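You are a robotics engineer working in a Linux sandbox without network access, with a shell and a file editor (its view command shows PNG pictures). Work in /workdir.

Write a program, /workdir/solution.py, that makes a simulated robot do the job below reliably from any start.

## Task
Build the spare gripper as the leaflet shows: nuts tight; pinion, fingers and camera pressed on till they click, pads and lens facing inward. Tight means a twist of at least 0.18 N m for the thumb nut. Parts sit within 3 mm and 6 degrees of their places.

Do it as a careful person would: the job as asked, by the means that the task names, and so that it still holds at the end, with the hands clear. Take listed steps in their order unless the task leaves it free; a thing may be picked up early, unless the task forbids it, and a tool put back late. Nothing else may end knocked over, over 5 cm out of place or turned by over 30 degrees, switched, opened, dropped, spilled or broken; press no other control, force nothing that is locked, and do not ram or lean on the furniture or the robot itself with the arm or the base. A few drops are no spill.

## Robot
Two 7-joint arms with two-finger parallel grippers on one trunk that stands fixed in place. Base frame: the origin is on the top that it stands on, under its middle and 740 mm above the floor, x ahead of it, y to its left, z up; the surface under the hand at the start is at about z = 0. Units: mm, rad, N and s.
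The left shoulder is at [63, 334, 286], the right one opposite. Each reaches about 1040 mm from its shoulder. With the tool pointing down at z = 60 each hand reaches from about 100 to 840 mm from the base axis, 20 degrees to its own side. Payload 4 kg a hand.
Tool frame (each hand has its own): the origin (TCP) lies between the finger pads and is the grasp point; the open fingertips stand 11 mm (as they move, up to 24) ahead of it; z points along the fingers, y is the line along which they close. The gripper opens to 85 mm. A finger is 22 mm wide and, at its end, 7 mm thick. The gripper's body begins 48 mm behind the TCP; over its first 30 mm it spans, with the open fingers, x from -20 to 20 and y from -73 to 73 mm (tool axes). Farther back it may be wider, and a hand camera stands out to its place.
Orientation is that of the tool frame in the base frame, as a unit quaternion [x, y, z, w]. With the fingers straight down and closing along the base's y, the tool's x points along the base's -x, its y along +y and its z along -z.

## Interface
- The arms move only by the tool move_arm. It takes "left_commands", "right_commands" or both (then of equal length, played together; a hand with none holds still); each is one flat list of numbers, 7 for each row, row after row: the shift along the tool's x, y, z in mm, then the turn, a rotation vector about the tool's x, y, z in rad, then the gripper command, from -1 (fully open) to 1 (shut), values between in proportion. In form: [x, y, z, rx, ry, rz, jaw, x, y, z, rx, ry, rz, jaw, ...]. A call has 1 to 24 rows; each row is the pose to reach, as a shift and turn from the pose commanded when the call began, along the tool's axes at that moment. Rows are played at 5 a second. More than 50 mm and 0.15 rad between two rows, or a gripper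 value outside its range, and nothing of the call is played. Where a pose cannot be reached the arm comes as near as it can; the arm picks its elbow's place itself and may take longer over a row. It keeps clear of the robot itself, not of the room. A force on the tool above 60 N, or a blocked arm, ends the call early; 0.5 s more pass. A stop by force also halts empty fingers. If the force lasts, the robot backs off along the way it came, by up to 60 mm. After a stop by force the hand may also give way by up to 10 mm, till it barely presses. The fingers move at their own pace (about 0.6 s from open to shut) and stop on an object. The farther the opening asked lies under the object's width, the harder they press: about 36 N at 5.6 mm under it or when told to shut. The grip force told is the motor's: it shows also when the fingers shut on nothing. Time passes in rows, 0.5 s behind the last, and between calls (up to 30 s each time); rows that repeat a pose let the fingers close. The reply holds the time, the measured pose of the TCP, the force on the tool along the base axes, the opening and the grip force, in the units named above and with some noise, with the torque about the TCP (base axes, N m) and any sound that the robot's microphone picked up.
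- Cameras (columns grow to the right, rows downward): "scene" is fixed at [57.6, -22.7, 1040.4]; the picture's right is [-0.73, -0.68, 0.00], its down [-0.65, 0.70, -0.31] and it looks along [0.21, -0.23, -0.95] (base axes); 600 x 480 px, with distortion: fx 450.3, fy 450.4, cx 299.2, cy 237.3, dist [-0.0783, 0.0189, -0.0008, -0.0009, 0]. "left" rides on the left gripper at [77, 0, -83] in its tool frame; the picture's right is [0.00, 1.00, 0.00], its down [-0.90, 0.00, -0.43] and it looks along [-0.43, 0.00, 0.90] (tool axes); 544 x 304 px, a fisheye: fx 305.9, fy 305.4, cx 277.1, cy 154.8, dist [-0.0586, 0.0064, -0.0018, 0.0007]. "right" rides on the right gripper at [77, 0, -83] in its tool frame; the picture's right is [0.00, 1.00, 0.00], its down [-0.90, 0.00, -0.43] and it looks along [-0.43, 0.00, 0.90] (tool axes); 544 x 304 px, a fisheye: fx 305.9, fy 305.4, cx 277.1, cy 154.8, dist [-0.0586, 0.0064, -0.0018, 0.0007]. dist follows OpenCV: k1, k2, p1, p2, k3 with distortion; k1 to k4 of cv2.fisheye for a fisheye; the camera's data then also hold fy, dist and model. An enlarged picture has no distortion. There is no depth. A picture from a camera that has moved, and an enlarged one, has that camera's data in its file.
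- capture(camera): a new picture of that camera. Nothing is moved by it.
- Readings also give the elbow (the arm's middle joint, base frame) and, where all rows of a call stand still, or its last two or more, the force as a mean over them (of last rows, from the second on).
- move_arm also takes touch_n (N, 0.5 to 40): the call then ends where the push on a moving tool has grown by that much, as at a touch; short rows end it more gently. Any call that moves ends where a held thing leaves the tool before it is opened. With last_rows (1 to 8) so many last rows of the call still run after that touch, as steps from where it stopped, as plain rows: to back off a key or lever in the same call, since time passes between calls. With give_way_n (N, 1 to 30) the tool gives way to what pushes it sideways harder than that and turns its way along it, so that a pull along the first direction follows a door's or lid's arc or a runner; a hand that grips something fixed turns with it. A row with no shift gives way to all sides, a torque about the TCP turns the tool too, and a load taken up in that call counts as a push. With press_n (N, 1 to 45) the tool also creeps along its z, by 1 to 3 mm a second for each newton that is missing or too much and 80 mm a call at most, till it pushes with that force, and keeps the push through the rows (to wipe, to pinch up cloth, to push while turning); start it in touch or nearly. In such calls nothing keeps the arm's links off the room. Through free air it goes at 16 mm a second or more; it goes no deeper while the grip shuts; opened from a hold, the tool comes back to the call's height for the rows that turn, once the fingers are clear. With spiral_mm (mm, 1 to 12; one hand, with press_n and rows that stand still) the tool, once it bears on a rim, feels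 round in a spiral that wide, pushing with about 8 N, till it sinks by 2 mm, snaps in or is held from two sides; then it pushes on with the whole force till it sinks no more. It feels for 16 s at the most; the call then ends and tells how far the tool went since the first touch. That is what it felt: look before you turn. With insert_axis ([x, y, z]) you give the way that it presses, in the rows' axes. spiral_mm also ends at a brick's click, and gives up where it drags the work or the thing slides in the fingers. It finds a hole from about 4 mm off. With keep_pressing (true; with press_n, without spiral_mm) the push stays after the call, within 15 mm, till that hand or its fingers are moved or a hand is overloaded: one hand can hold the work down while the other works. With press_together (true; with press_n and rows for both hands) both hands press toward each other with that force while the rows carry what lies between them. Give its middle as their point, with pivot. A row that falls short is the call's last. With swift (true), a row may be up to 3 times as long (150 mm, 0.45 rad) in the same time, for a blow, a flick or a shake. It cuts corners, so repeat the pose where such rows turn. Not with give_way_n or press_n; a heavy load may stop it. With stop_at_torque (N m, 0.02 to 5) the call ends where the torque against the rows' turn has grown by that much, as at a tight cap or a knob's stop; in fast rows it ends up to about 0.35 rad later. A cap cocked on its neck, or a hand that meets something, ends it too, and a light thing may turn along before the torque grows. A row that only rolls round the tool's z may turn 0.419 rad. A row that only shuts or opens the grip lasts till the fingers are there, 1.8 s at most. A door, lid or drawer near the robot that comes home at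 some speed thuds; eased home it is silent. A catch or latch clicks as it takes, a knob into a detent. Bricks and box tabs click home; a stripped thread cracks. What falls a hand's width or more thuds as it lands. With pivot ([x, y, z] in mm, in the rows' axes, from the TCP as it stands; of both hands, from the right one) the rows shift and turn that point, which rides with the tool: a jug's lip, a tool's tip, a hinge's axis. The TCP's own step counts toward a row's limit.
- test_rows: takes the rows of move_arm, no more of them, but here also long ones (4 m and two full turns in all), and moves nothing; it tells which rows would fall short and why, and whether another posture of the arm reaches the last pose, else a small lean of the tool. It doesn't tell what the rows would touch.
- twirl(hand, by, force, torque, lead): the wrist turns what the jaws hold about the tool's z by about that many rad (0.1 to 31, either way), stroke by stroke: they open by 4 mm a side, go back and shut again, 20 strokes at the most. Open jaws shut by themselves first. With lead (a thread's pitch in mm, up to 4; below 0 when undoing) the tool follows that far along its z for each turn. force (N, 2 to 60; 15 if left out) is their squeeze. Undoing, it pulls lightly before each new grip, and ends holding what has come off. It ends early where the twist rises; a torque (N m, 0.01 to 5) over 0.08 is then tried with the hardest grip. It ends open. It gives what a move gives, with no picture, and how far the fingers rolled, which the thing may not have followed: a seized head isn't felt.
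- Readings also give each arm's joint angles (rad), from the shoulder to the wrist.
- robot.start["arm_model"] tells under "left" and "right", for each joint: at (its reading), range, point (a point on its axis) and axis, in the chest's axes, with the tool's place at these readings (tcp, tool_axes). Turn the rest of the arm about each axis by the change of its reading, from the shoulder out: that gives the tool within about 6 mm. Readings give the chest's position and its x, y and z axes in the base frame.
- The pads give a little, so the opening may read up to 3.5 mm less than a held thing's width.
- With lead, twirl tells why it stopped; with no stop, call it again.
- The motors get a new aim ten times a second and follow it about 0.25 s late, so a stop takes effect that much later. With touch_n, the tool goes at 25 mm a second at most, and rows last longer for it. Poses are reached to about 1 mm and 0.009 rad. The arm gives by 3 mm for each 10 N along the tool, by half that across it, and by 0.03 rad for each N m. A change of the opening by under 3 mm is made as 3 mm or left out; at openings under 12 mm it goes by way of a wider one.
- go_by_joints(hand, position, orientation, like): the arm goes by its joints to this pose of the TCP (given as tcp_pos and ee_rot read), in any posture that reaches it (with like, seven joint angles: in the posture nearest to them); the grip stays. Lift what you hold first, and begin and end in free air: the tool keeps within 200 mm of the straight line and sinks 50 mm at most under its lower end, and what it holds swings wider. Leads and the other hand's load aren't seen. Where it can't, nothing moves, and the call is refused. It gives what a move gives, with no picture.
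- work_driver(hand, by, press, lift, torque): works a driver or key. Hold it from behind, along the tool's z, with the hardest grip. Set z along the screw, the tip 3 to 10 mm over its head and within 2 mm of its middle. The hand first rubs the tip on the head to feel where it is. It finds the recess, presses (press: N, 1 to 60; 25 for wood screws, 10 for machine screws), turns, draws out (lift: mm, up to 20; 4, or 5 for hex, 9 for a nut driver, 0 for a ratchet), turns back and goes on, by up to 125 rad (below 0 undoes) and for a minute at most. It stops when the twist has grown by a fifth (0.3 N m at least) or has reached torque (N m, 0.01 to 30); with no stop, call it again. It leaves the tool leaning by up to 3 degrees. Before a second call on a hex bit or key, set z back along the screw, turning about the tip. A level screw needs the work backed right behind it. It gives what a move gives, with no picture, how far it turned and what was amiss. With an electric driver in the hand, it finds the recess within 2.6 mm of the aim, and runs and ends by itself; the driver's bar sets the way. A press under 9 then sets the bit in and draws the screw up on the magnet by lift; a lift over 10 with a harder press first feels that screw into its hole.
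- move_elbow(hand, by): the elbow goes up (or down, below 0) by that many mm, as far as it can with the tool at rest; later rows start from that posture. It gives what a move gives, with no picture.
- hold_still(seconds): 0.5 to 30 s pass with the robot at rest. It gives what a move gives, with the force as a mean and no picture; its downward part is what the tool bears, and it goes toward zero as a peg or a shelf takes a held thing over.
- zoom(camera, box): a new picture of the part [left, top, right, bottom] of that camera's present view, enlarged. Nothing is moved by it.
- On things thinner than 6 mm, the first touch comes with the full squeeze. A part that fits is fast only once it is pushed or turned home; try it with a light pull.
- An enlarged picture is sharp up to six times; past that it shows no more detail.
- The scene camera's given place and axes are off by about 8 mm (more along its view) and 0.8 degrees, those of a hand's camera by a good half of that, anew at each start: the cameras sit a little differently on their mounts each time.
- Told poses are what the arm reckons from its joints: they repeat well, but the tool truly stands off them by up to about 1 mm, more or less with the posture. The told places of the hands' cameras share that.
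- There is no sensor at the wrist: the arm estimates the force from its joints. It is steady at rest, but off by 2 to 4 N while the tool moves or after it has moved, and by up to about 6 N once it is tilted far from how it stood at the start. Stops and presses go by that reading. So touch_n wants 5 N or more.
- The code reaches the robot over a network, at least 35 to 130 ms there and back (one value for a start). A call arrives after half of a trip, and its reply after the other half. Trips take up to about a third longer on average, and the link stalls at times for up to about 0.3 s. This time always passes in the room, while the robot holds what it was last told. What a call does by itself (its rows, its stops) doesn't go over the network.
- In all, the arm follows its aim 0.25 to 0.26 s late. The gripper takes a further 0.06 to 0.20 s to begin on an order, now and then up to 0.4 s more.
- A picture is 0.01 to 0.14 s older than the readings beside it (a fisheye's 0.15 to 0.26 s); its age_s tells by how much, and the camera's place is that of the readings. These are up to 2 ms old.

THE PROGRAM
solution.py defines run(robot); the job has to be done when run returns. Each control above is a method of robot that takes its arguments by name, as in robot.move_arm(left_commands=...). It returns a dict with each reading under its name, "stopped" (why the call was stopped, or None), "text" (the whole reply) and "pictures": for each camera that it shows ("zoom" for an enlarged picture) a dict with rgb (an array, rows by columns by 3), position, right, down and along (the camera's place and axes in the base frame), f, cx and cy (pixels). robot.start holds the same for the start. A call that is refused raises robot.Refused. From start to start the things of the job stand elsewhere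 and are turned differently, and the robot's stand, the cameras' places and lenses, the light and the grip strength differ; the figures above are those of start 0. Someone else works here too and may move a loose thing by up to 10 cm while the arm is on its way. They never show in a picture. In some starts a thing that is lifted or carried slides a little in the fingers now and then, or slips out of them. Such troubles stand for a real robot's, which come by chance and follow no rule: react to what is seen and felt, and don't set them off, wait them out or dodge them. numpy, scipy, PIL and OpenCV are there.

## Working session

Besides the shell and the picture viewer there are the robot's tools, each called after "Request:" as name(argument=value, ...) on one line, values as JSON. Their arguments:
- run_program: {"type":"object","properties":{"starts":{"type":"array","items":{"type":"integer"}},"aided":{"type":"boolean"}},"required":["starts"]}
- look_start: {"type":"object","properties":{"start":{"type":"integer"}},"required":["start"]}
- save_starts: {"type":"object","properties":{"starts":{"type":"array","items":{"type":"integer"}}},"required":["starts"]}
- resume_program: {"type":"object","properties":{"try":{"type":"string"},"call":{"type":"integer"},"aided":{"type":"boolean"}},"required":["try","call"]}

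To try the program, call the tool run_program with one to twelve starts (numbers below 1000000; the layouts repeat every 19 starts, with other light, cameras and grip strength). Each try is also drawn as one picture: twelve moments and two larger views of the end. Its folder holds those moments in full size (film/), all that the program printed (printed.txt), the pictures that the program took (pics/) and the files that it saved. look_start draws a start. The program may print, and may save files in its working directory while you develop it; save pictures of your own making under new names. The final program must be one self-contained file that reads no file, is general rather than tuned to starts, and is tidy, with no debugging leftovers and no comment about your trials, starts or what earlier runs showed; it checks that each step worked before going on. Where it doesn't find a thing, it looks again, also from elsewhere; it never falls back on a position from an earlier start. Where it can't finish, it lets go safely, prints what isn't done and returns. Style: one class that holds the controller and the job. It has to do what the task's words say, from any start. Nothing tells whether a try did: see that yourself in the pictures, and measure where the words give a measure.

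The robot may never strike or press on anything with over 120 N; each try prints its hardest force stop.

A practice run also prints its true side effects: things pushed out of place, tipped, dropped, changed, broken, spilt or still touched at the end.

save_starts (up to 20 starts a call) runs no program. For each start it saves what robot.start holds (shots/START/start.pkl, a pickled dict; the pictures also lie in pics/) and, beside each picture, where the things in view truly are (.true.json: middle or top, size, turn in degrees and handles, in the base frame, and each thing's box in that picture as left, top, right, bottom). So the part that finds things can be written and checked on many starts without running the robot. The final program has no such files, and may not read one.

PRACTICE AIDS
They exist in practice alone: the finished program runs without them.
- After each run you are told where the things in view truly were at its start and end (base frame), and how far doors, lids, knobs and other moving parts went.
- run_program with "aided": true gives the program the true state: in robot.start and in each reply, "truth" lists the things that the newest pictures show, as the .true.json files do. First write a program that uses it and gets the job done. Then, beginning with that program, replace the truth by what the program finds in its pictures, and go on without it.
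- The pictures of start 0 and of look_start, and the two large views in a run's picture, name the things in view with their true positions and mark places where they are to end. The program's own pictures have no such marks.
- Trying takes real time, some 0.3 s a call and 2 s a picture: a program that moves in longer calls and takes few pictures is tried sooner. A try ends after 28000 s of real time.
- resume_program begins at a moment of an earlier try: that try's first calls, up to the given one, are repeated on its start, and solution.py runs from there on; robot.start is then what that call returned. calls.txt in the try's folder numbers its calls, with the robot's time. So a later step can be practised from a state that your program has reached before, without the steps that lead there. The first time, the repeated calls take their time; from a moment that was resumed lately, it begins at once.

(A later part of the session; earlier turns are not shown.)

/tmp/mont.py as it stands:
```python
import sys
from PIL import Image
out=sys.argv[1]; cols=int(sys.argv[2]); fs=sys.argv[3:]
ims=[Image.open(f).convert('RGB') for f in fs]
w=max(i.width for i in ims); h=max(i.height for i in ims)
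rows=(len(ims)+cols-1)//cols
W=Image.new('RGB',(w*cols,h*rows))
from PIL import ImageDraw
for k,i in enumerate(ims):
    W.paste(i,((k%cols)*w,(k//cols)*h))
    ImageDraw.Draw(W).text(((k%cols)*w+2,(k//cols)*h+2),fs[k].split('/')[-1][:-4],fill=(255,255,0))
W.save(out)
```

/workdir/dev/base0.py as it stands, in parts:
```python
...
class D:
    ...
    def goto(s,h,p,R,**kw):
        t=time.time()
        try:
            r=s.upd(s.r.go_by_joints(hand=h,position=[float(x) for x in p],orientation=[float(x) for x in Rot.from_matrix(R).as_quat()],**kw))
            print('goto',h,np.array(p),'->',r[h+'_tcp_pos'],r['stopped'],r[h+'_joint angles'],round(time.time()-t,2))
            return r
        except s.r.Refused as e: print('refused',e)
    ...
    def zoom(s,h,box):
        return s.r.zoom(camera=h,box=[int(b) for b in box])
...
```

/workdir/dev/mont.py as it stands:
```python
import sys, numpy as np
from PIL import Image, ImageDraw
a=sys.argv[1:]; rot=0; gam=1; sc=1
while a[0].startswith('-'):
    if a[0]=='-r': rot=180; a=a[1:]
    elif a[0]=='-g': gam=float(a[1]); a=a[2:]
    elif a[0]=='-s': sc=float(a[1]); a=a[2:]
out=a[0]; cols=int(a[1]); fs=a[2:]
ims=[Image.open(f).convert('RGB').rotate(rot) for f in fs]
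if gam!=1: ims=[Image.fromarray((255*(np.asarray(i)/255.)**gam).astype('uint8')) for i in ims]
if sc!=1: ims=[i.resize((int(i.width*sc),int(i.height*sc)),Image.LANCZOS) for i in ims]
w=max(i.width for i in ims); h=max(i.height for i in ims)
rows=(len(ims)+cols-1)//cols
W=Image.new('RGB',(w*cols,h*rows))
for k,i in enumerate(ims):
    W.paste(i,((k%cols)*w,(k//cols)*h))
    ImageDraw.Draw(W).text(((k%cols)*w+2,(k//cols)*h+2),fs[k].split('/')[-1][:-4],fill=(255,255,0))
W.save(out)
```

View /tmp/a.png

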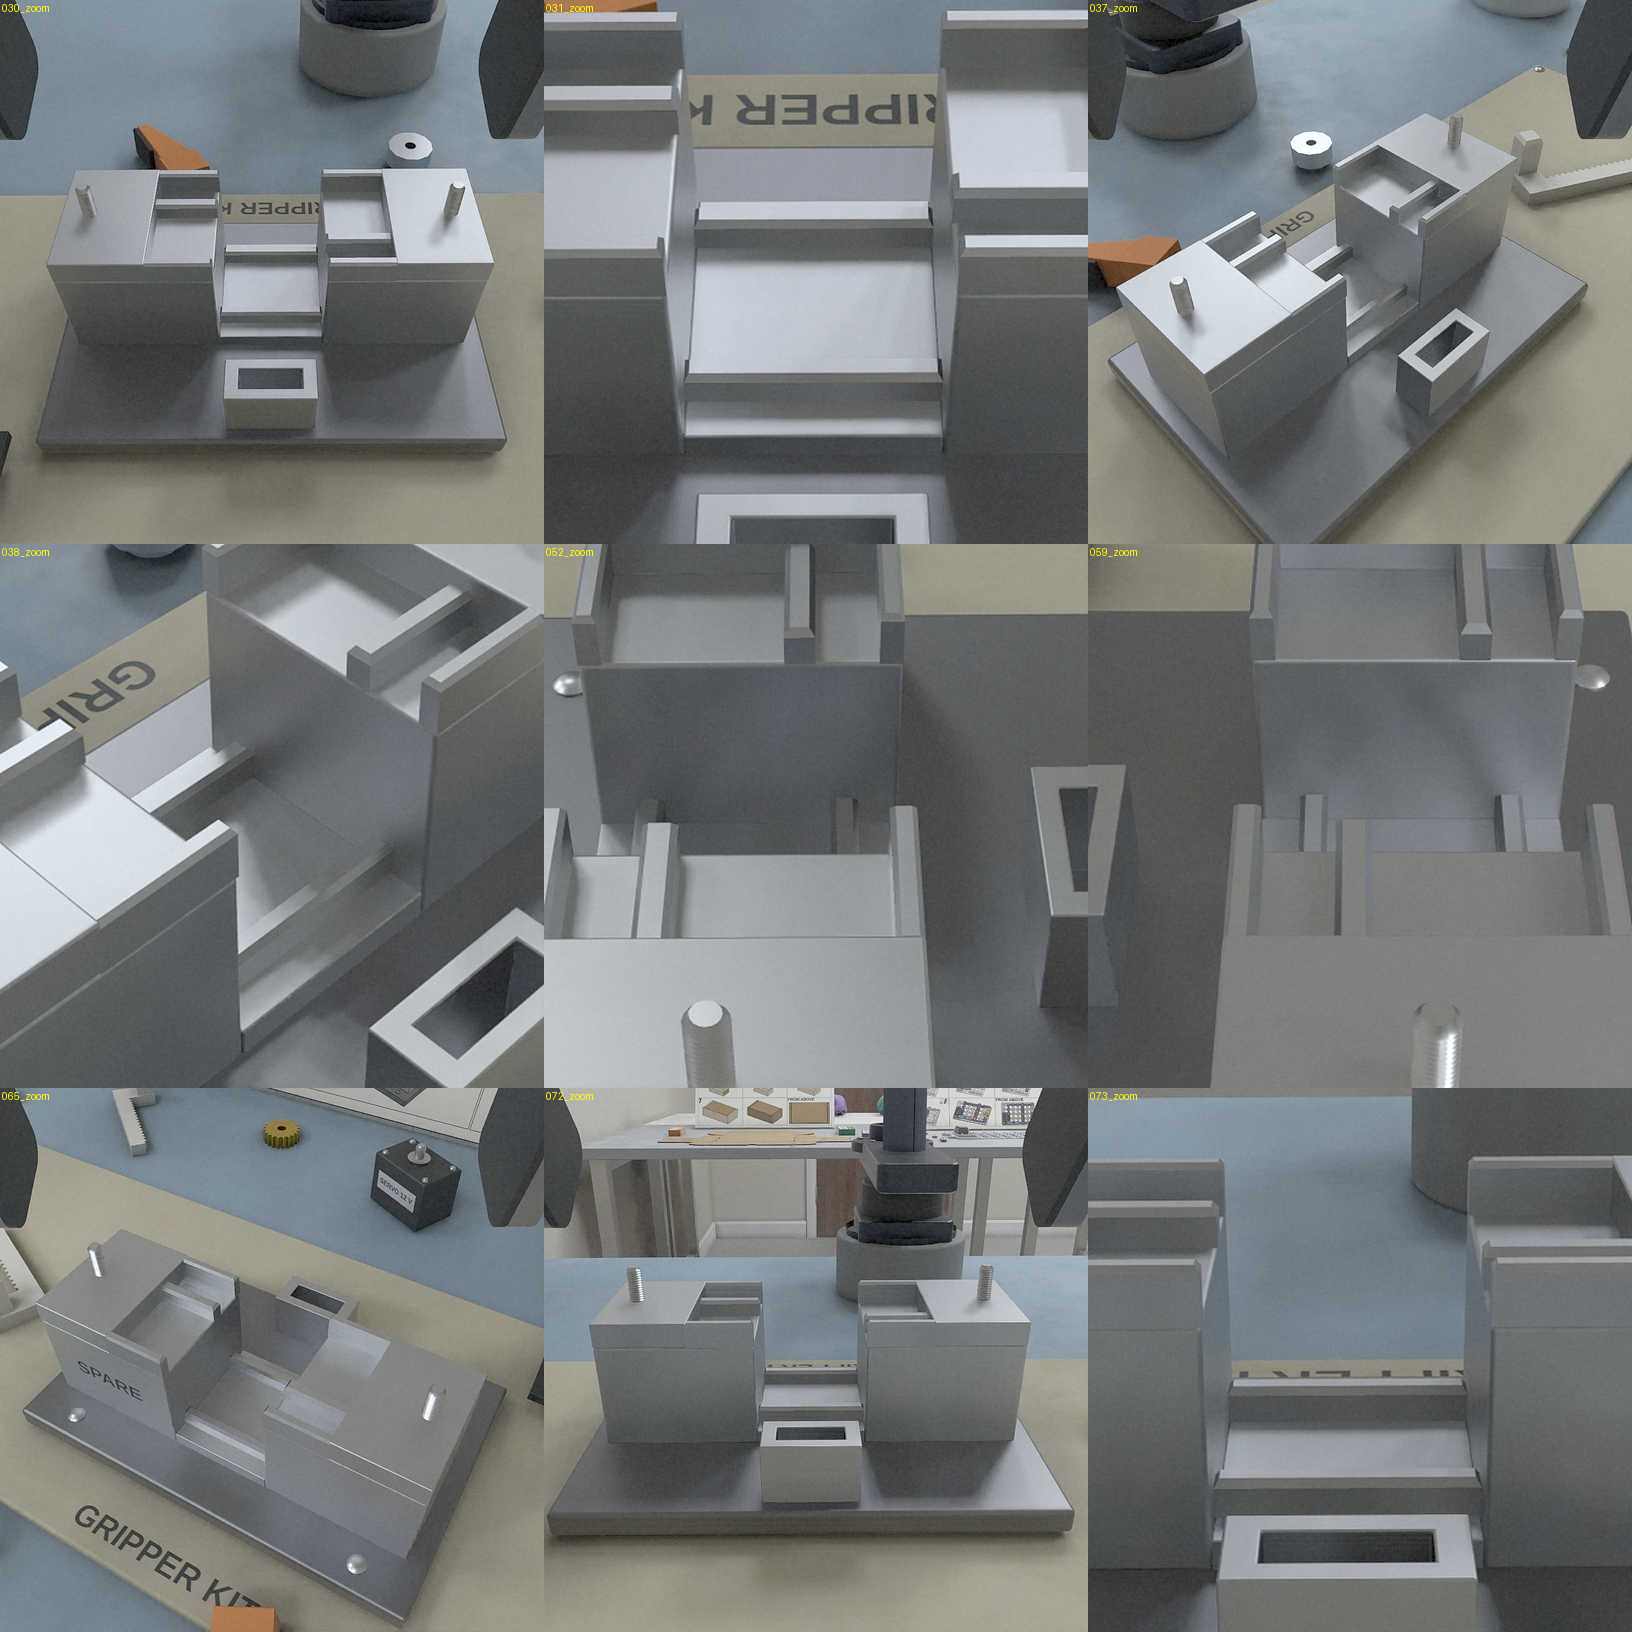

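```bash
mkdir -p /workdir/src; cd /workdir; cat > src/a_geom.py <<'EOF'
"""Builds the spare gripper: finds the parts with the hand cameras and fits them in the leaflet's order."""
import itertools
from types import SimpleNamespace as Record

import cv2
import numpy as np
from scipy import ndimage
from scipy.spatial import ConvexHull
from scipy.spatial.transform import Rotation

X, Y, Z = np.eye(3)


# ---------------------------------------------------------------- poses (4 x 4 matrices, mm)

def unit(v):
    return v / np.maximum(np.linalg.norm(v, axis=-1, keepdims=True), 1e-12)


def pose(position=(0, 0, 0), rotation=np.eye(3)):
    T = np.eye(4)
    T[:3, :3], T[:3, 3] = rotation, position
    return T


def shift(x=0.0, y=0.0, z=0.0):
    return pose((x, y, z))


def turn(axis, degrees):
    return pose(rotation=Rotation.from_rotvec(np.radians(degrees) * unit(np.asarray(axis, float))).as_matrix())


def twist(step):
    """The pose given by a shift and a rotation vector."""
    return pose(step[:3], Rotation.from_rotvec(step[3:6]).as_matrix())


def twist_of(T):
    return np.r_[T[:3, 3], Rotation.from_matrix(T[:3, :3]).as_rotvec()]


def inverse(T):
    return pose(-T[:3, :3].T @ T[:3, 3], T[:3, :3].T)


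def apply(T, points):
    return np.asarray(points, float) @ T[:3, :3].T + T[:3, 3]


def angle(a, b):
    """Degrees between two directions."""
    return float(np.degrees(np.arccos(np.clip(unit(a) @ unit(b), -1, 1))))


def gap(A, B):
    """Distance (mm) and angle (degrees) between two poses."""
    step = twist_of(inverse(A) @ B)
    return np.linalg.norm(step[:3]), np.degrees(np.linalg.norm(step[3:]))


def heading(T):
    return float(np.degrees(np.arctan2(T[1, 0], T[0, 0])))


def aligning(a, b):
    """The smallest turn that takes direction a to direction b."""
    axis = np.cross(a, b)
    if np.linalg.norm(axis) < 1e-9:
        axis = np.cross(a, X if abs(unit(a)[0]) < 0.9 else Y)
    return turn(axis, angle(a, b))


# ---------------------------------------------------------------- shapes made of convex solids

def slab(x0, x1, y0, y1, z):
    return [[x0, y0, z], [x1, y0, z], [x1, y1, z], [x0, y1, z]]


def box(x0, x1, y0, y1, z0, z1, top=0.0, foot=0.0):
    """Corners of a box whose upper or lower rim may be chamfered."""
    corners = slab(x0, x1, y0, y1, z0 + foot) + slab(x0, x1, y0, y1, z1 - top)
    for c, z in ((top, z1), (foot, z0)):
        if c:
            corners += slab(x0 + c, x1 - c, y0 + c, y1 - c, z)
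    return np.array(corners, float)


def lathe(levels, x=0.0, y=0.0, sides=16):
    """Corners of a round solid, given as (radius, height) pairs."""
    a = np.arange(sides) * 2 * np.pi / sides
    return np.concatenate([np.c_[x + r * np.cos(a), y + r * np.sin(a), np.full(sides, z)] for r, z in levels])


def disc(r, z0, z1, x=0.0, y=0.0, sides=16):
    return lathe([(r, z0), (r, z1)], x, y, sides)


def shape(solids):
    """A shape from (corners, paint) pairs: its face planes, and its edges as pairs of corner numbers."""
    planes, starts, paints, edges, count = [], [], [], [], 0
    for corners, paint in solids:
        hull = ConvexHull(corners)
        faces = np.array([e for i, e in enumerate(hull.equations)
                          if not (np.abs(hull.equations[:i] - e).max(1) < 1e-4).any()])
        on = np.abs(corners @ faces[:, :3].T + faces[:, 3]) < 1e-3
        shared = on.astype(int) @ on.T
        edges += [(count + i, count + j) for i, j in zip(*np.nonzero(np.triu(shared, 1) >= 2))]
        starts.append(len(planes))
        planes += list(faces)
        paints += [paint] * len(faces)
        count += len(corners)
    corners = np.concatenate([c for c, _ in solids])
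    return Record(solids=solids, corners=corners, planes=np.array(planes), starts=np.array(starts),
                  paints=np.array(paints), edges=np.array(edges),
                  middle=(corners.min(0) + corners.max(0)) / 2, radius=np.linalg.norm(np.ptp(corners, axis=0)) / 2)


def cast(form, origin, rays):
    """Where rays from one origin first meet a shape: the multiple of each ray (inf for a miss) and the face."""
    slope = (rays @ form.planes[:, :3].T).astype(np.float32)
    slope[np.abs(slope) < 1e-7] = 1e-7
    t = -(form.planes[:, :3] @ origin + form.planes[:, 3]).astype(np.float32) / slope
    entering = np.where(slope < 0, t, -np.inf)
    enter = np.maximum.reduceat(entering, form.starts, axis=1)
    leave = np.minimum.reduceat(np.where(slope > 0, t, np.inf), form.starts, axis=1)
    enter[(enter > leave) | (enter <= 0)] = np.inf
    first, reach = enter.argmin(1), enter.min(1)
    owner = np.searchsorted(form.starts, np.arange(len(form.planes)), side="right") - 1
    return reach, np.where(owner == first[:, None], entering, -np.inf).argmax(1)


def clearance(form, points):
    """About how far points (in the shape's frame) lie outside of it; negative inside."""
    heights = points @ form.planes[:, :3].T + form.planes[:, 3]
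    return np.maximum.reduceat(heights, form.starts, axis=-1).min(-1)


EOF
cat > src/c_vision.py <<'EOF'
# ---------------------------------------------------------------- pictures and edge fitting

def make_view(picture, mount=np.eye(4)):
    """A picture with its camera; mount corrects the camera's told place."""
    axes = Rotation.from_matrix(np.c_[picture["right"], picture["down"], picture["along"]]).as_matrix()
    told = pose(picture["position"], axes)
    image = cv2.GaussianBlur(np.log(picture["rgb"].astype(np.float32) + 12), (0, 0), 0.7)
    return Record(rgb=picture["rgb"], image=image, told=told, T=told @ mount, model=picture.get("model"),
                  f=np.array([picture["f"], picture.get("fy", picture["f"])]),
                  centre=np.array([picture["cx"], picture["cy"]]), dist=picture.get("dist"),
                  size=np.array(picture["rgb"].shape[1::-1]), blinds=[])


def project(view, points):
    """Pixels of base-frame points; far outside the picture for points behind the camera."""
    local = apply(inverse(view.T), points)
    xy = local[..., :2] / np.maximum(local[..., 2:], 1e-3)
    r = np.maximum(np.linalg.norm(xy, axis=-1, keepdims=True), 1e-9)
    if view.model == "fisheye":
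        a, k = np.arctan(r), view.dist
        xy = xy / r * a * (1 + k[0] * a ** 2 + k[1] * a ** 4 + k[2] * a ** 6 + k[3] * a ** 8)
    elif view.model == "radial":
        xy = xy * (1 + view.dist[0] * np.minimum(r, 1.2) ** 2 + view.dist[1] * np.minimum(r, 1.2) ** 4)
    return np.clip(np.where(local[..., 2:] > 1, xy * view.f + view.centre, -1e4), -1e4, 1e4)


def within(view, pixels, margin=0.0):
    return ((pixels >= margin) & (pixels <= view.size - 1 - margin)).all(-1)


def sample(image, pixels):
    pixels = pixels.astype(np.float32)
    return cv2.remap(image, pixels[..., 0], pixels[..., 1], cv2.INTER_LINEAR, borderMode=cv2.BORDER_REPLICATE)


def hidden(view, points, blinds):
    """Which points lie behind one of the (shape, pose) pairs."""
    behind = np.zeros(len(points), bool)
    for form, T in blinds:
        back = inverse(T)
        eye = apply(back, view.T[:3, 3])
        rays = apply(back, points) - eye
        to_middle = form.middle - eye
        near = np.flatnonzero(np.linalg.norm(np.cross(unit(rays), to_middle), axis=1) < form.radius)
        if len(near):
            behind[near] |= cast(form, eye, rays[near])[0] < 1 - 0.5 / np.linalg.norm(rays[near], axis=1)
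    return behind


def outline(form, T, view, blinds=(), spacing=7.0):
    """Points on those edges of a shape that the view should show, about `spacing` pixels apart."""
    eye = apply(inverse(T), view.T[:3, 3])
    a, b = form.corners[form.edges[:, 0]], form.corners[form.edges[:, 1]]
    scale = view.f[0] / np.linalg.norm(form.middle - eye)
    length = np.linalg.norm(np.cross(b - a, unit((a + b) / 2 - eye)), axis=1) * scale
    counts = np.where(length > 3.5, np.maximum(np.round(length / spacing), 1), 0).astype(int)
    edge = np.repeat(np.arange(len(a)), counts)
    part = (np.arange(len(edge)) - np.repeat(np.cumsum(counts) - counts, counts) + 0.5) / counts[edge]
    points = a[edge] + part[:, None] * (b - a)[edge]
    keep = within(view, project(view, apply(T, points)), 4)
    edge, part, points = edge[keep], part[keep], points[keep]
    along = unit((b - a)[edge])
    rays = points - eye
    aside = unit(np.cross(rays, along)) * max(0.12, 0.5 / scale)
    (t0, f0), (t1, f1) = cast(form, eye, rays - aside), cast(form, eye, rays + aside)
    far = np.linalg.norm(rays, axis=1)
    d0, d1 = (np.minimum(t0, 9) - 1) * far, (np.minimum(t1, 9) - 1) * far
    slack = 0.5 + 4 * np.linalg.norm(aside, axis=1)
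    bend = (form.planes[f0, :3] * form.planes[f1, :3]).sum(1)
    rim = np.isinf(t0) != np.isinf(t1)
    step = (np.abs(d0 - d1) > 2 * slack) & (np.abs(form.planes[f0] - form.planes[f1]).max(1) > 0.05)
    painted = form.paints[f0] != form.paints[f1]
    keep = (np.abs(np.minimum(d0, d1)) < slack) & (rim | step | painted | (bend < 0.8))
    keep[keep] = ~hidden(view, apply(T, points[keep]), list(view.blinds) + list(blinds))
    return Record(points=points[keep], along=along[keep], rim=rim[keep], edge=edge[keep], part=part[keep],
                  outward=np.where(np.isinf(t1), 1.0, -1.0)[keep, None] * unit(aside[keep]))


def find_edges(view, marks, T, reach):
    """Looks across each mark for the picture's edges, up to `reach` pixels to either side."""
    pixels = project(view, apply(T, marks.points))
    tangent = unit(project(view, apply(T, marks.points + 0.2 * marks.along)) - pixels)
    normal = tangent[:, ::-1] * [1, -1]
    offsets = np.arange(-reach - 2, reach + 3, dtype=float)
    line = pixels[:, None] + offsets[:, None] * normal[:, None]
    profile = sum(sample(view.image, line + k * tangent[:, None]) for k in (-2.4, -1.2, 0, 1.2, 2.4)) / 5
    slope = np.linalg.norm(profile[:, 2:] - profile[:, :-2], axis=2) / 2
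    before, here, after = slope[:, :-2], slope[:, 1:-1], slope[:, 2:]
    place = offsets[2:-2] + 0.5 * (before - after) / np.minimum(before - 2 * here + after, -1e-9)
    ground = np.percentile(slope, 25, axis=1)[:, None]
    strength = np.where((here >= before) & (here > after), np.clip((here - 1.5 * ground - 0.008) / 0.05, 0, 1), 0)
    strength = np.where(here > 0.3 * ndimage.maximum_filter1d(here, 9, axis=1), strength, 0)
    return Record(pixels=pixels, normal=normal, place=np.where(strength > 0, place, 0), strength=strength)


def match(found, moved, spread):
    """For marks that have moved by so many pixels: the offset of the likeliest edge, and the trust in it."""
    miss = found.place - moved[:, None]
    fit = found.strength / (1 + (miss / spread) ** 2) ** 2
    best = fit.argmax(1)[:, None]
    return np.take_along_axis(miss, best, 1)[:, 0], np.take_along_axis(fit, best, 1)[:, 0]


def fit_edges(form, views, place, start, stiffness, schedule, blinds=()):
    """Adjusts numbers till a shape's edges lie on those of the pictures.

    place(numbers, view) gives the shape's pose and the camera's; stiffness holds the numbers near zero;
    schedule lists the search widths in mm. Returns the numbers, the share of the edges that were met,
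    and how firmly the pictures fix the numbers.
    """
    numbers = np.array(start, float)
    share, firmness = 0.0, np.zeros((len(numbers), len(numbers)))

    def pixels(values, view, marks):
        T, view.T = place(values, view)
        return project(view, apply(T, marks.points))

    for width in schedule:
        sights = []
        for view in views:
            T, view.T = place(numbers, view)
            scale = view.f[0] / np.linalg.norm(apply(T, form.middle) - view.T[:3, 3])
            marks = outline(form, T, view, blinds, max(7.0, form.radius * scale / 30))
            if len(marks.points) > 5:
                reach = int(np.clip(width * scale * 1.5, 4, 60))
                found = find_edges(view, marks, T, reach)
                slopes = np.stack([((pixels(numbers + d, view, marks) - found.pixels) * found.normal).sum(1) / 1e-4
                                   for d in 1e-4 * np.eye(len(numbers))], 1)
                sights.append((found, slopes, max(width * scale, 1.6)))
        if not sights:
            break
        change = np.zeros(len(numbers))
        for narrowing in (1.0, 1.0, 0.8, 0.6, 0.5):
            firmness, pull, met = np.zeros_like(firmness), -stiffness * (numbers + change), []
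            for found, slopes, spread in sights:
                moved = slopes @ change
                miss, trust = match(found, moved, spread * narrowing)
                weight = trust / (spread * narrowing) ** 2 / 4
                firmness += (slopes.T * weight) @ slopes
                pull += slopes.T @ (weight * miss)
                met.append(np.sqrt(match(found, moved, max(spread, 2.0))[1]))
            change += np.linalg.solve(firmness + np.diag(stiffness + 1e-9), pull)
        numbers += change
        share = float(np.concatenate(met).mean())
    for view in views:
        view.T = place(numbers, view)[1]
    return numbers, share, firmness


def fit_pose(form, T, views, slack, schedule, blinds=()):
    """Fits a shape's pose; slack gives how far it may be off (mm and degrees, in base axes about its middle)."""
    middle = shift(*apply(T, form.middle))
    local = inverse(middle) @ T
    stiffness = 1 / (np.asarray(slack, float) * np.r_[1, 1, 1, [np.pi / 180] * 3]) ** 2
    step, share, _ = fit_edges(form, views, lambda s, view: (middle @ twist(s) @ local, view.T), np.zeros(6),
                               stiffness, schedule, blinds)
    return middle @ twist(step) @ local, share


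EOF
cat > dev/tools.py <<'EOF'
import json,glob,sys,os,re
from PIL import Image
def load_src(*names):
    g={}
    for n in names: exec(compile(open('/workdir/src/'+n+'.py').read(),n,'exec'),g)
    return {k:v for k,v in g.items() if not k.startswith('__')}
globals().update(load_src('a_geom','c_vision'))
np.set_printoptions(precision=2,suppress=True,linewidth=200)
def load_pic(f):
    d=json.load(open(f[:-4]+'.json')); d['rgb']=np.array(Image.open(f).convert('RGB')); return d
def load_view(f,mount=np.eye(4)):
    v=make_view(load_pic(f),mount); v.name=f; return v
def overlay(view,items,gam=0.7,sc=1,spacing=4):
    im=(255*(view.rgb/255.)**gam).astype('uint8')
    if sc!=1: im=cv2.resize(im,None,fx=sc,fy=sc,interpolation=cv2.INTER_CUBIC)
    for form,T in items:
        m=outline(form,T,view,spacing=spacing)
        if not len(m.points): continue
        f=find_edges(view,m,T,4); miss,tr=match(f,np.zeros(len(m.points)),2.0)
        for p,t in zip(f.pixels,tr):
            q=np.round((p+.5)*sc-.5).astype(int); im[q[1],q[0]]=(0,255,0) if t>.35 else (255,0,0)
            im[q[1],q[0]+1]=im[q[1],q[0]]
    return im
def save_mont(ims,cols,out='/tmp/a.png',rot=True):
    h=max(i.shape[0] for i in ims); w=max(i.shape[1] for i in ims)
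    W=np.zeros((h*((len(ims)+cols-1)//cols),w*cols,3),'uint8')
    for k,i in enumerate(ims):
        if rot: i=i[::-1,::-1]
        W[(k//cols)*h:(k//cols)*h+i.shape[0],(k%cols)*w:(k%cols)*w+i.shape[1]]=i
    Image.fromarray(W).save(out)
def fit_dims(build,dims,free,groups,schedule,verbose=True,dsig=1.5,jit=0.4):
    """groups: list of Record(T, views, mount(6), slack(6), mslack) ; per-view jitter of the camera position"""
    dims=dict(dims); d0=dict(dims)
    for g in groups:
        for v in g.views:
            if not hasattr(v,'jit'): v.jit=np.zeros(3)
    for width in schedule:
        form=shape(build(Record(**dims)))
        dc=[]
        for k in free:
            c=np.concatenate([c for c,_ in build(Record(**{**dims,k:dims[k]+1e-3}))]); dc.append((c-form.corners)/1e-3)
        n=len(free)+sum(12+3*len(g.views) for g in groups); S=[]; o=len(free)
        stiff=np.zeros(n); cur=np.zeros(n); stiff[:o]=1/dsig**2; cur[:o]=[dims[k]-d0[k] for k in free]
        for g in groups:
            stiff[o:o+6]=1/(np.array(g.slack)*np.r_[1,1,1,[np.pi/180]*3])**2
            stiff[o+6:o+12]=1/(np.array([g.ms*4]*3+[g.ms*0.008]*3))**2; cur[o+6:o+12]=g.mount-getattr(g,'mount0',0)
            for j,v in enumerate(g.views):
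                v.T=shift(*v.jit)@v.told@twist(g.mount); jo=o+12+3*j
                stiff[jo:jo+3]=1/jit**2; cur[jo:jo+3]=v.jit
                sc=v.f[0]/np.linalg.norm(apply(g.T,form.middle)-v.T[:3,3])
                m=outline(form,g.T,v,spacing=5)
                if len(m.points)<5: continue
                f=find_edges(v,m,g.T,int(np.clip(width*sc*1.5,4,60)))
                J=np.zeros((len(m.points),n),np.float32); e=form.edges[m.edge]
                pr=lambda T,P:((project(v,apply(T,P))-f.pixels)*f.normal).sum(1)
                for i in range(len(free)):
                    J[:,i]=pr(g.T,m.points+1e-3*(dc[i][e[:,0]]*(1-m.part[:,None])+dc[i][e[:,1]]*m.part[:,None]))/1e-3
                mid=shift(*g.T[:3,3])
                for i,d in enumerate(1e-4*np.eye(6)):
                    J[:,o+i]=pr(mid@twist(d)@inverse(mid)@g.T,m.points)/1e-4
                    if i<3: J[:,jo+i]=-J[:,o+i]
                for i,d in enumerate(1e-4*np.eye(6)):
                    v.T=shift(*v.jit)@v.told@twist(g.mount+d); J[:,o+6+i]=pr(g.T,m.points)/1e-4
                v.T=shift(*v.jit)@v.told@twist(g.mount)
                S.append((f,J,max(width*sc,1.6)))
            o+=12+3*len(g.views)
        ch=np.zeros(n)
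        for nar in (1,1,.8,.6,.5):
            Hh=np.diag(stiff); b=-stiff*(cur+ch); met=[]
            for f,J,sp in S:
                miss,tr=match(f,J@ch,sp*nar); w=tr/(sp*nar)**2/4; c=np.flatnonzero(np.abs(J).max(0)>0); Jc=J[:,c]
                Hh[np.ix_(c,c)]+=(Jc.T*w)@Jc; b[c]+=Jc.T@(w*miss); met.append(np.sqrt(match(f,J@ch,max(sp,2))[1]))
            ch+=np.linalg.solve(Hh,b)
        for i,k in enumerate(free): dims[k]+=ch[i]
        o=len(free)
        for g in groups:
            mid=shift(*g.T[:3,3]); g.T=mid@twist(ch[o:o+6])@inverse(mid)@g.T; g.mount=g.mount+ch[o+6:o+12]
            for j,v in enumerate(g.views):
                v.jit=v.jit+ch[o+12+3*j:o+15+3*j]; v.T=shift(*v.jit)@v.told@twist(g.mount)
            o+=12+3*len(g.views)
    if verbose:
        sd=np.sqrt(np.diag(np.linalg.inv(Hh)))
        print('share %.2f'%np.concatenate(met).mean(),' '.join('%s=%.2f%s'%(k,dims[k],'?' if sd[i]>.25 else '') for i,k in enumerate(free)))
        for g in groups: print('  T',g.T[:3,3],np.degrees(Rotation.from_matrix(g.T[:3,:3]).as_euler('xyz')),'mount',g.mount[:3],np.degrees(g.mount[3:]),'jit',np.std([v.jit for v in g.views],0))
    return dims
EOF
cat > dev/m_housing.py <<'EOF'
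from tools import *
def build(d):
    s=[(box(-d.px,d.px,d.py0,d.py1,6,d.pz),0),(box(-d.ix,d.ix,-d.by,d.by,d.pz,d.fz),1)]
    for T in (np.eye(4),turn(Z,180)):
        for c in (box(d.ix,d.bx,-d.by,d.by,d.pz,d.cz),box(d.ex,d.bx,-d.by,d.by,d.cz,d.tz),
                  box(d.wx,d.ex+1.1,d.wy,d.by,d.cz,d.wz,top=1),box(d.wx,d.ex+1.1,-d.by,-d.wy,d.cz,d.wz,top=1),
                  box(d.wx,d.ex+1.1,-d.g1,-d.g0,d.cz,d.gz,top=1),box(-d.ix,d.ix,d.r0,d.r1,d.fz,d.rz,top=1)):
            s.append((apply(T,c),1))
        s.append((apply(T,lathe([(3,d.tz),(3,d.sz-1),(2,d.sz)],x=d.sx)),2))
    s+=[(box(-d.kx,-d.hx,d.k0,d.k1,d.pz,d.kz),1),(box(d.hx,d.kx,d.k0,d.k1,d.pz,d.kz),1),(box(-d.hx,d.hx,d.k0,d.h0,d.pz,d.kz),1),(box(-d.hx,d.hx,d.h1,d.k1,d.pz,d.kz),1)]
    return s
dims=dict(px=95,py0=-49,py1=76,pz=16,ix=22.5,by=28,fz=22,bx=86,cz=59,ex=48.5,tz=69,wx=22.5,wy=24,wz=69,g0=8,g1=13,gz=66,r0=15.5,r1=20,rz=28,sz=87,sx=73,kx=17.5,hx=12.5,k0=50,k1=68,h0=54.5,h1=63.5,kz=42)
if __name__=='__main__':
    groups=[]
    for st in (4,8,14,16):
        fs=sorted(glob.glob(f'/workdir/runs/006_start{st}/pics/*zoom.png'))[:18]
        groups.append(Record(T=shift(235.6,-70,0)@turn(Z,-90),views=[load_view(f) for f in fs],mount=np.zeros(6),slack=[5,5,5,.001,.001,1],ms=1))
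    fit_dims(build,dims,[],groups,[6,4,3,2],jit=0.2)
    dims=fit_dims(build,dims,[k for k in dims if k not in('px',)],groups,[2,1.5,1,.7,.5],dsig=3)
    import pickle; pickle.dump((dims,[(g.T,g.mount) for g in groups]),open('/tmp/h.pkl','wb'))
    g=groups[3]; form=shape(build(Record(**dims)))
    save_mont([overlay(g.views[i],[(form,g.T)]) for i in (0,4,5,6,7,11,14,16,17)],3)
EOF
cd dev; time python3 m_housing.py
```

```text
share 0.86 
  T [237.17 -70.02   1.76] [ -0.     0.   -90.07] mount [-3.56 -1.2   4.15] [-0.77  0.05 -0.07] jit [0.09 0.09 0.07]
  T [238.1  -70.43   1.48] [ -0.    -0.   -90.09] mount [-2.36 -6.11 -2.63] [-0.02  0.46 -0.04] jit [0.13 0.15 0.11]
  T [237.36 -69.81   1.88] [ -0.     0.   -89.89] mount [3.76 1.03 3.64] [-0.74  0.19  0.24] jit [0.09 0.08 0.07]
  T [237.33 -69.41   1.15] [ -0.    -0.   -89.84] mount [-2.68 -6.36 -0.91] [-0.74  0.08 -0.05] jit [0.21 0.14 0.12]
share 0.80 py0=-49.10 py1=74.61 pz=18.38 ix=22.92 by=28.24 fz=23.84 bx=86.31 cz=62.32 ex=49.03 tz=72.56 wx=22.63 wy=24.06 wz=72.58 g0=7.61 g1=13.06 gz=69.58 r0=15.60 r1=20.70 rz=30.90 sz=88.02 sx=74.60 kx=18.02 hx=12.56 k0=51.53 k1=69.53 h0=56.03 h1=64.95 kz=42.05
  T [237.02 -70.06  -1.31] [ -0.     0.   -90.07] mount [-3.85  1.16  1.75] [-0.26  0.12 -0.07] jit [0.15 0.2  0.21]
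  T [237.75 -70.45  -0.7 ] [  0.    -0.   -89.92] mount [-2.38 -6.41 -5.88] [-0.1   0.47 -0.2 ] jit [0.21 0.26 0.28]
  T [237.19 -69.85  -1.24] [ -0.     0.   -89.99] mount [3.55 3.31 1.06] [-0.25  0.26  0.34] jit [0.15 0.17 0.22]
  T [237.13 -69.39  -1.64] [  0.     0.   -90.05] mount [-2.37 -4.32 -3.97] [-0.32  0.02  0.1 ] jit [0.37 0.25 0.28]
real	0m20.945s
user	0m37.952s
sys	0m0.698s
```

View /tmp/a.png

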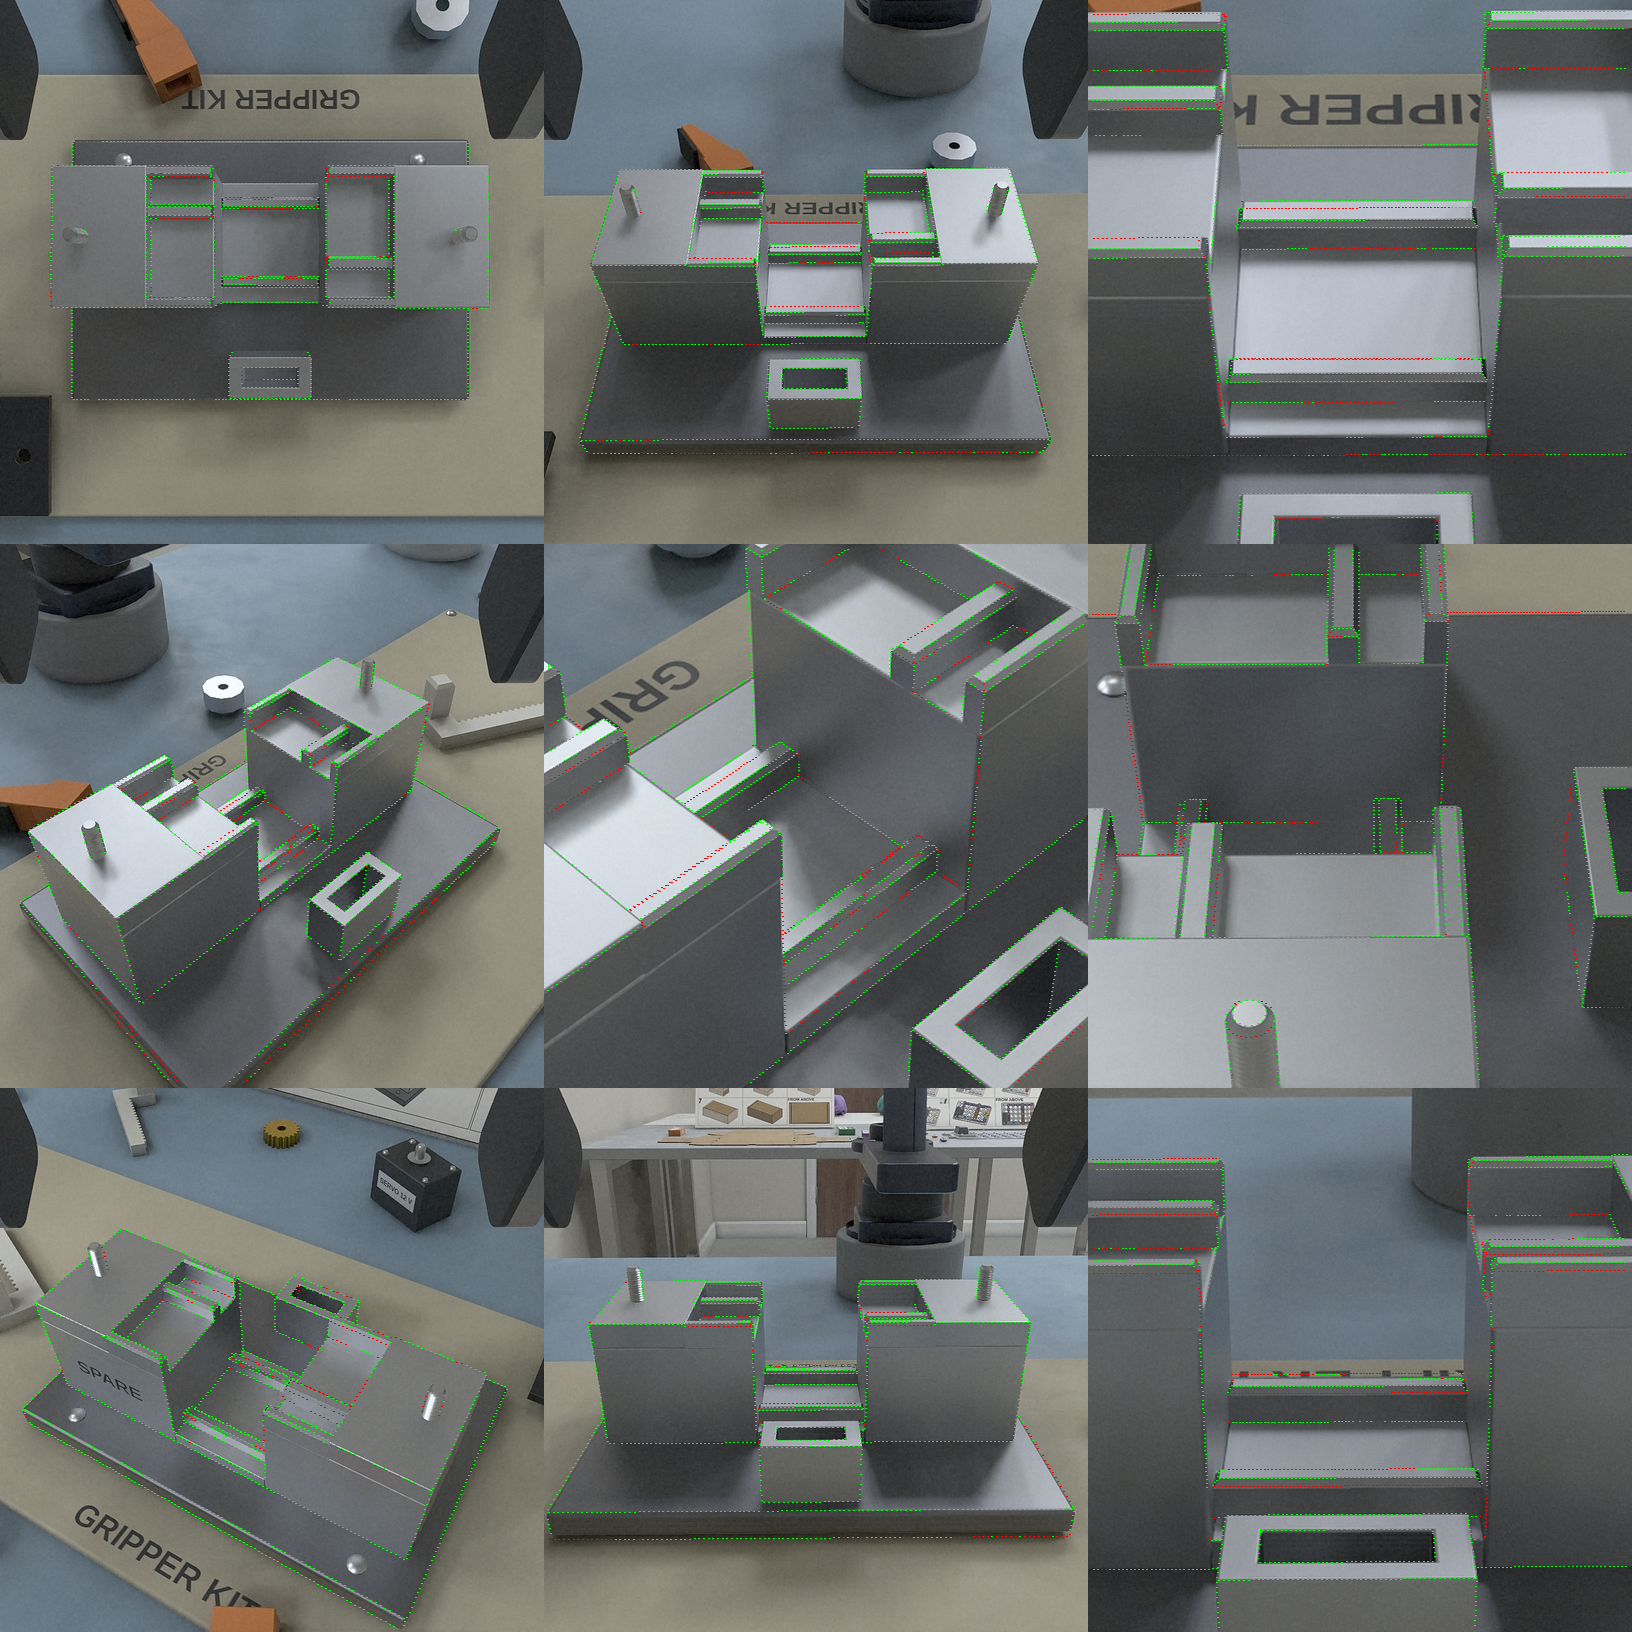

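```bash
cd /workdir/dev; cat > m_housing2.py <<'EOF'
from tools import *
import pickle, m_housing as M
dims,gs=pickle.load(open('/tmp/h.pkl','rb'))
def build(d):
    s=M.build(d); s[0]=(box(-d.px,d.px,d.py0,d.py1,d.p0,d.pz,top=d.bev),0); return s
dims.update(bev=0.6,p0=8.4)
groups=[]
for st,(T,m) in zip((4,8,14,16),gs):
    fs=sorted(glob.glob(f'/workdir/runs/006_start{st}/pics/*zoom.png'))[:18]
    groups.append(Record(T=T,views=[load_view(f) for f in fs],mount=m,slack=[5,5,5,.001,.001,1],ms=1))
for k in dims:
    if k.endswith('z') or k=='p0': dims[k]-=2.38
    elif k!='px': dims[k]*=86/86.31
dims['pz']=16;dims['bx']=86
for g in groups: g.T=shift(0,0,2.38)@g.T
dims=fit_dims(build,dims,[k for k in dims if k not in('pz','bx')],groups,[1,.7,.5,.4,.3,.3],dsig=3)
pickle.dump((dims,[(g.T,g.mount) for g in groups]),open('/tmp/h2.pkl','wb'))
EOF
python3 m_housing2.py; cd ..; R=runs/006_start16/pics; python3 dev/mont.py -r -g 0.5 /tmp/a.png 3 $R/{080,081,099,100,113,118}_zoom.png
```

```text
share 0.77 px=94.67 py0=-49.08 py1=74.33 ix=22.94 by=28.12 fz=21.56 cz=59.91 ex=48.83 tz=70.12 wx=22.56 wy=23.99 wz=70.00 g0=7.59 g1=13.01 gz=67.10 r0=15.56 r1=20.60 rz=28.61 sz=85.41 sx=74.42 kx=17.93 hx=12.52 k0=51.34 k1=69.25 h0=55.83 h1=64.74 kz=39.60 bev=0.12 p0=5.88
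  T [237.04 -70.02   1.21] [ -0.     0.   -90.09] mount [-3.77  1.05  2.73] [-0.3   0.1  -0.05] jit [0.17 0.2  0.25]
  T [237.78 -70.43   1.76] [  0.    -0.   -89.93] mount [-2.33 -6.76 -4.82] [-0.18  0.46 -0.21] jit [0.21 0.27 0.38]
  T [237.21 -69.81   1.2 ] [ -0.     0.   -90.01] mount [3.61 3.08 2.13] [-0.3   0.24  0.37] jit [0.17 0.21 0.26]
  T [237.16 -69.36   0.83] [  0.     0.   -90.09] mount [-2.24 -4.72 -2.86] [-0.41 -0.    0.13] jit [0.36 0.27 0.37]
```

View /tmp/a.png

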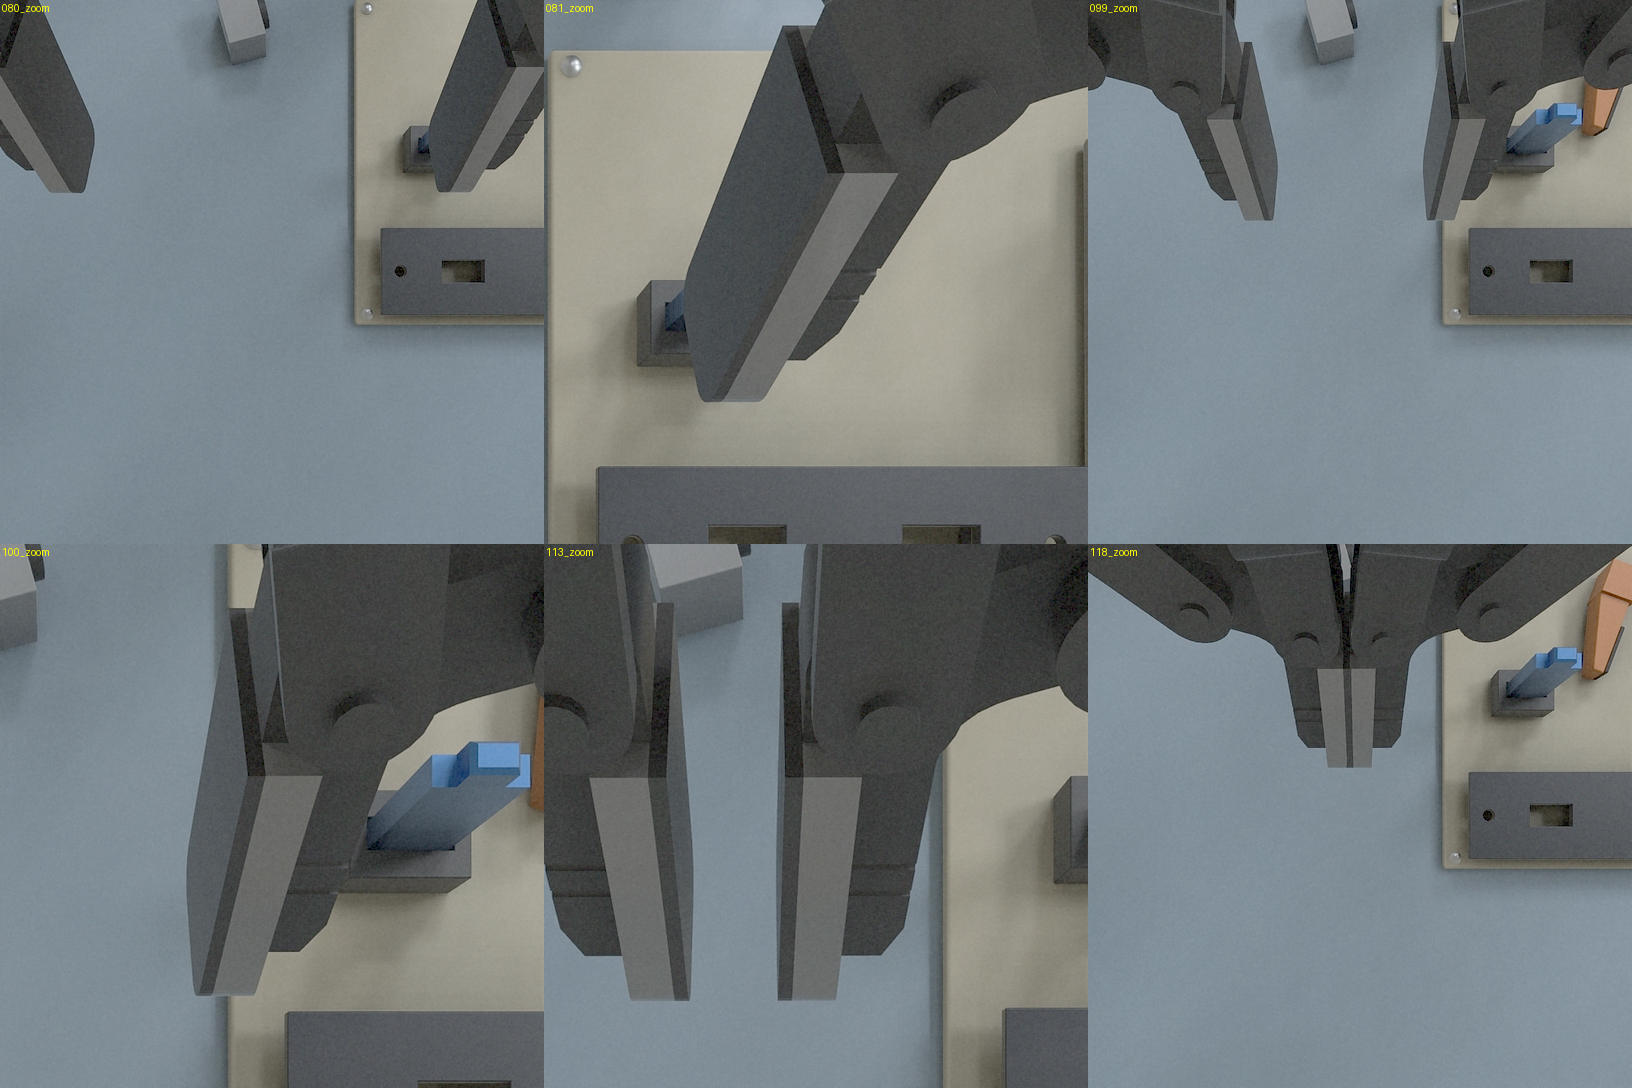

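```bash
cd /workdir/dev; cat > t1.py <<'EOF'
from tools import *
import pickle
for s in (0,1,2,3,4,8,14,16):
    st=pickle.load(open(f'/workdir/shots/{s}/start.pkl','rb'))
    for h in ('left','right'):
        T=pose(st[h+'_tcp_pos'],Rotation.from_quat(st[h+'_ee_rot']).as_matrix())
        p=st['pictures'][h]; v=make_view(p); M=inverse(T)@v.told
        print(s,h,M[:3,3],np.degrees(Rotation.from_matrix(M[:3,:3]).as_euler('xyz')),p['f'],p['cx'],p['cy'],p['dist'],p['rgb'].shape,st[h+'_ee_rot'])
EOF
python3 t1.py
```

```text
0 left [ 76.8  -1.  -82.9] [-25.46   0.04  89.9 ] 305.9 277.1 154.8 [-0.06  0.01 -0.    0.  ] (304, 544, 3) [0.0, 1.0, 0.0, 0.0]
0 right [ 77.1   0.  -82.4] [-25.48   0.08  89.88] 305.9 277.1 154.8 [-0.06  0.01 -0.    0.  ] (304, 544, 3) [0.0, 1.0, 0.0, 0.0]
1 left [ 76.    0.6 -82.9] [-25.44  -0.03  89.98] 305.9 277.1 154.8 [-0.06  0.01 -0.    0.  ] (304, 544, 3) [0.0, 1.0, 0.0, 0.0]
1 right [ 77.3  -0.1 -82.1] [-25.5   -0.01  90.01] 305.9 277.1 154.8 [-0.06  0.01 -0.    0.  ] (304, 544, 3) [0.0, 1.0, 0.0, 0.0]
2 left [ 76.   -0.4 -82.6] [-25.51  -0.    90.09] 305.9 277.1 154.8 [-0.06  0.01 -0.    0.  ] (304, 544, 3) [0.0, 1.0, 0.0, 0.0]
2 right [ 77.5  -0.1 -81.9] [-25.49   0.03  90.04] 305.9 277.1 154.8 [-0.06  0.01 -0.    0.  ] (304, 544, 3) [0.0, 1.0, 0.0, 0.0]
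3 left [ 77.8   0.4 -82.7] [-25.41   0.09  90.01] 305.9 277.1 154.8 [-0.06  0.01 -0.    0.  ] (304, 544, 3) [0.0, 1.0, 0.0, 0.0]
3 right [ 76.46   0.   -81.85] [-25.46   0.04  90.02] 305.9 277.1 154.8 [-0.06  0.01 -0.    0.  ] (304, 544, 3) [0.0, 1.0, 0.0, -0.001]
4 left [ 77.    0.9 -82.9] [-25.46   0.11  90.01] 305.9 277.1 154.8 [-0.06  0.01 -0.    0.  ] (304, 544, 3) [0.0, 1.0, 0.0, 0.0]
4 right [ 77.04  -0.1  -82.05] [-25.49   0.04  90.07] 305.9 277.1 154.8 [-0.06  0.01 -0.    0.  ] (304, 544, 3) [0.0, 1.0, 0.0, 0.001]
8 left [ 78.6   0.6 -82.2] [-25.54   0.    89.91] 305.9 277.1 154.8 [-0.06  0.01 -0.    0.  ] (304, 544, 3) [0.0, 1.0, 0.0, 0.0]
8 right [ 76.54  -0.12 -82.35] [-25.51   0.01  89.9 ] 305.9 277.1 154.8 [-0.06  0.01 -0.    0.  ] (304, 544, 3) [0.001, 1.0, -0.001, 0.001]
14 left [ 77.6   0.8 -83.3] [-25.49   0.02  89.96] 305.9 277.1 154.8 [-0.06  0.01 -0.    0.  ] (304, 544, 3) [0.0, 1.0, 0.0, 0.0]
14 right [ 76.7   0.  -82.1] [-25.47   0.05  89.97] 305.9 277.1 154.8 [-0.06  0.01 -0.    0.  ] (304, 544, 3) [0.0, 1.0, 0.0, 0.0]
16 left [ 76.1   -0.01 -83.2 ] [-25.52  -0.05  90.11] 305.9 277.1 154.8 [-0.06  0.01 -0.    0.  ] (304, 544, 3) [-0.001, 1.0, -0.001, 0.0]
16 right [ 77.24  -0.06 -82.15] [-25.48  -0.07  90.05] 305.9 277.1 154.8 [-0.06  0.01 -0.    0.  ] (304, 544, 3) [0.0, 1.0, -0.001, 0.001]
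```

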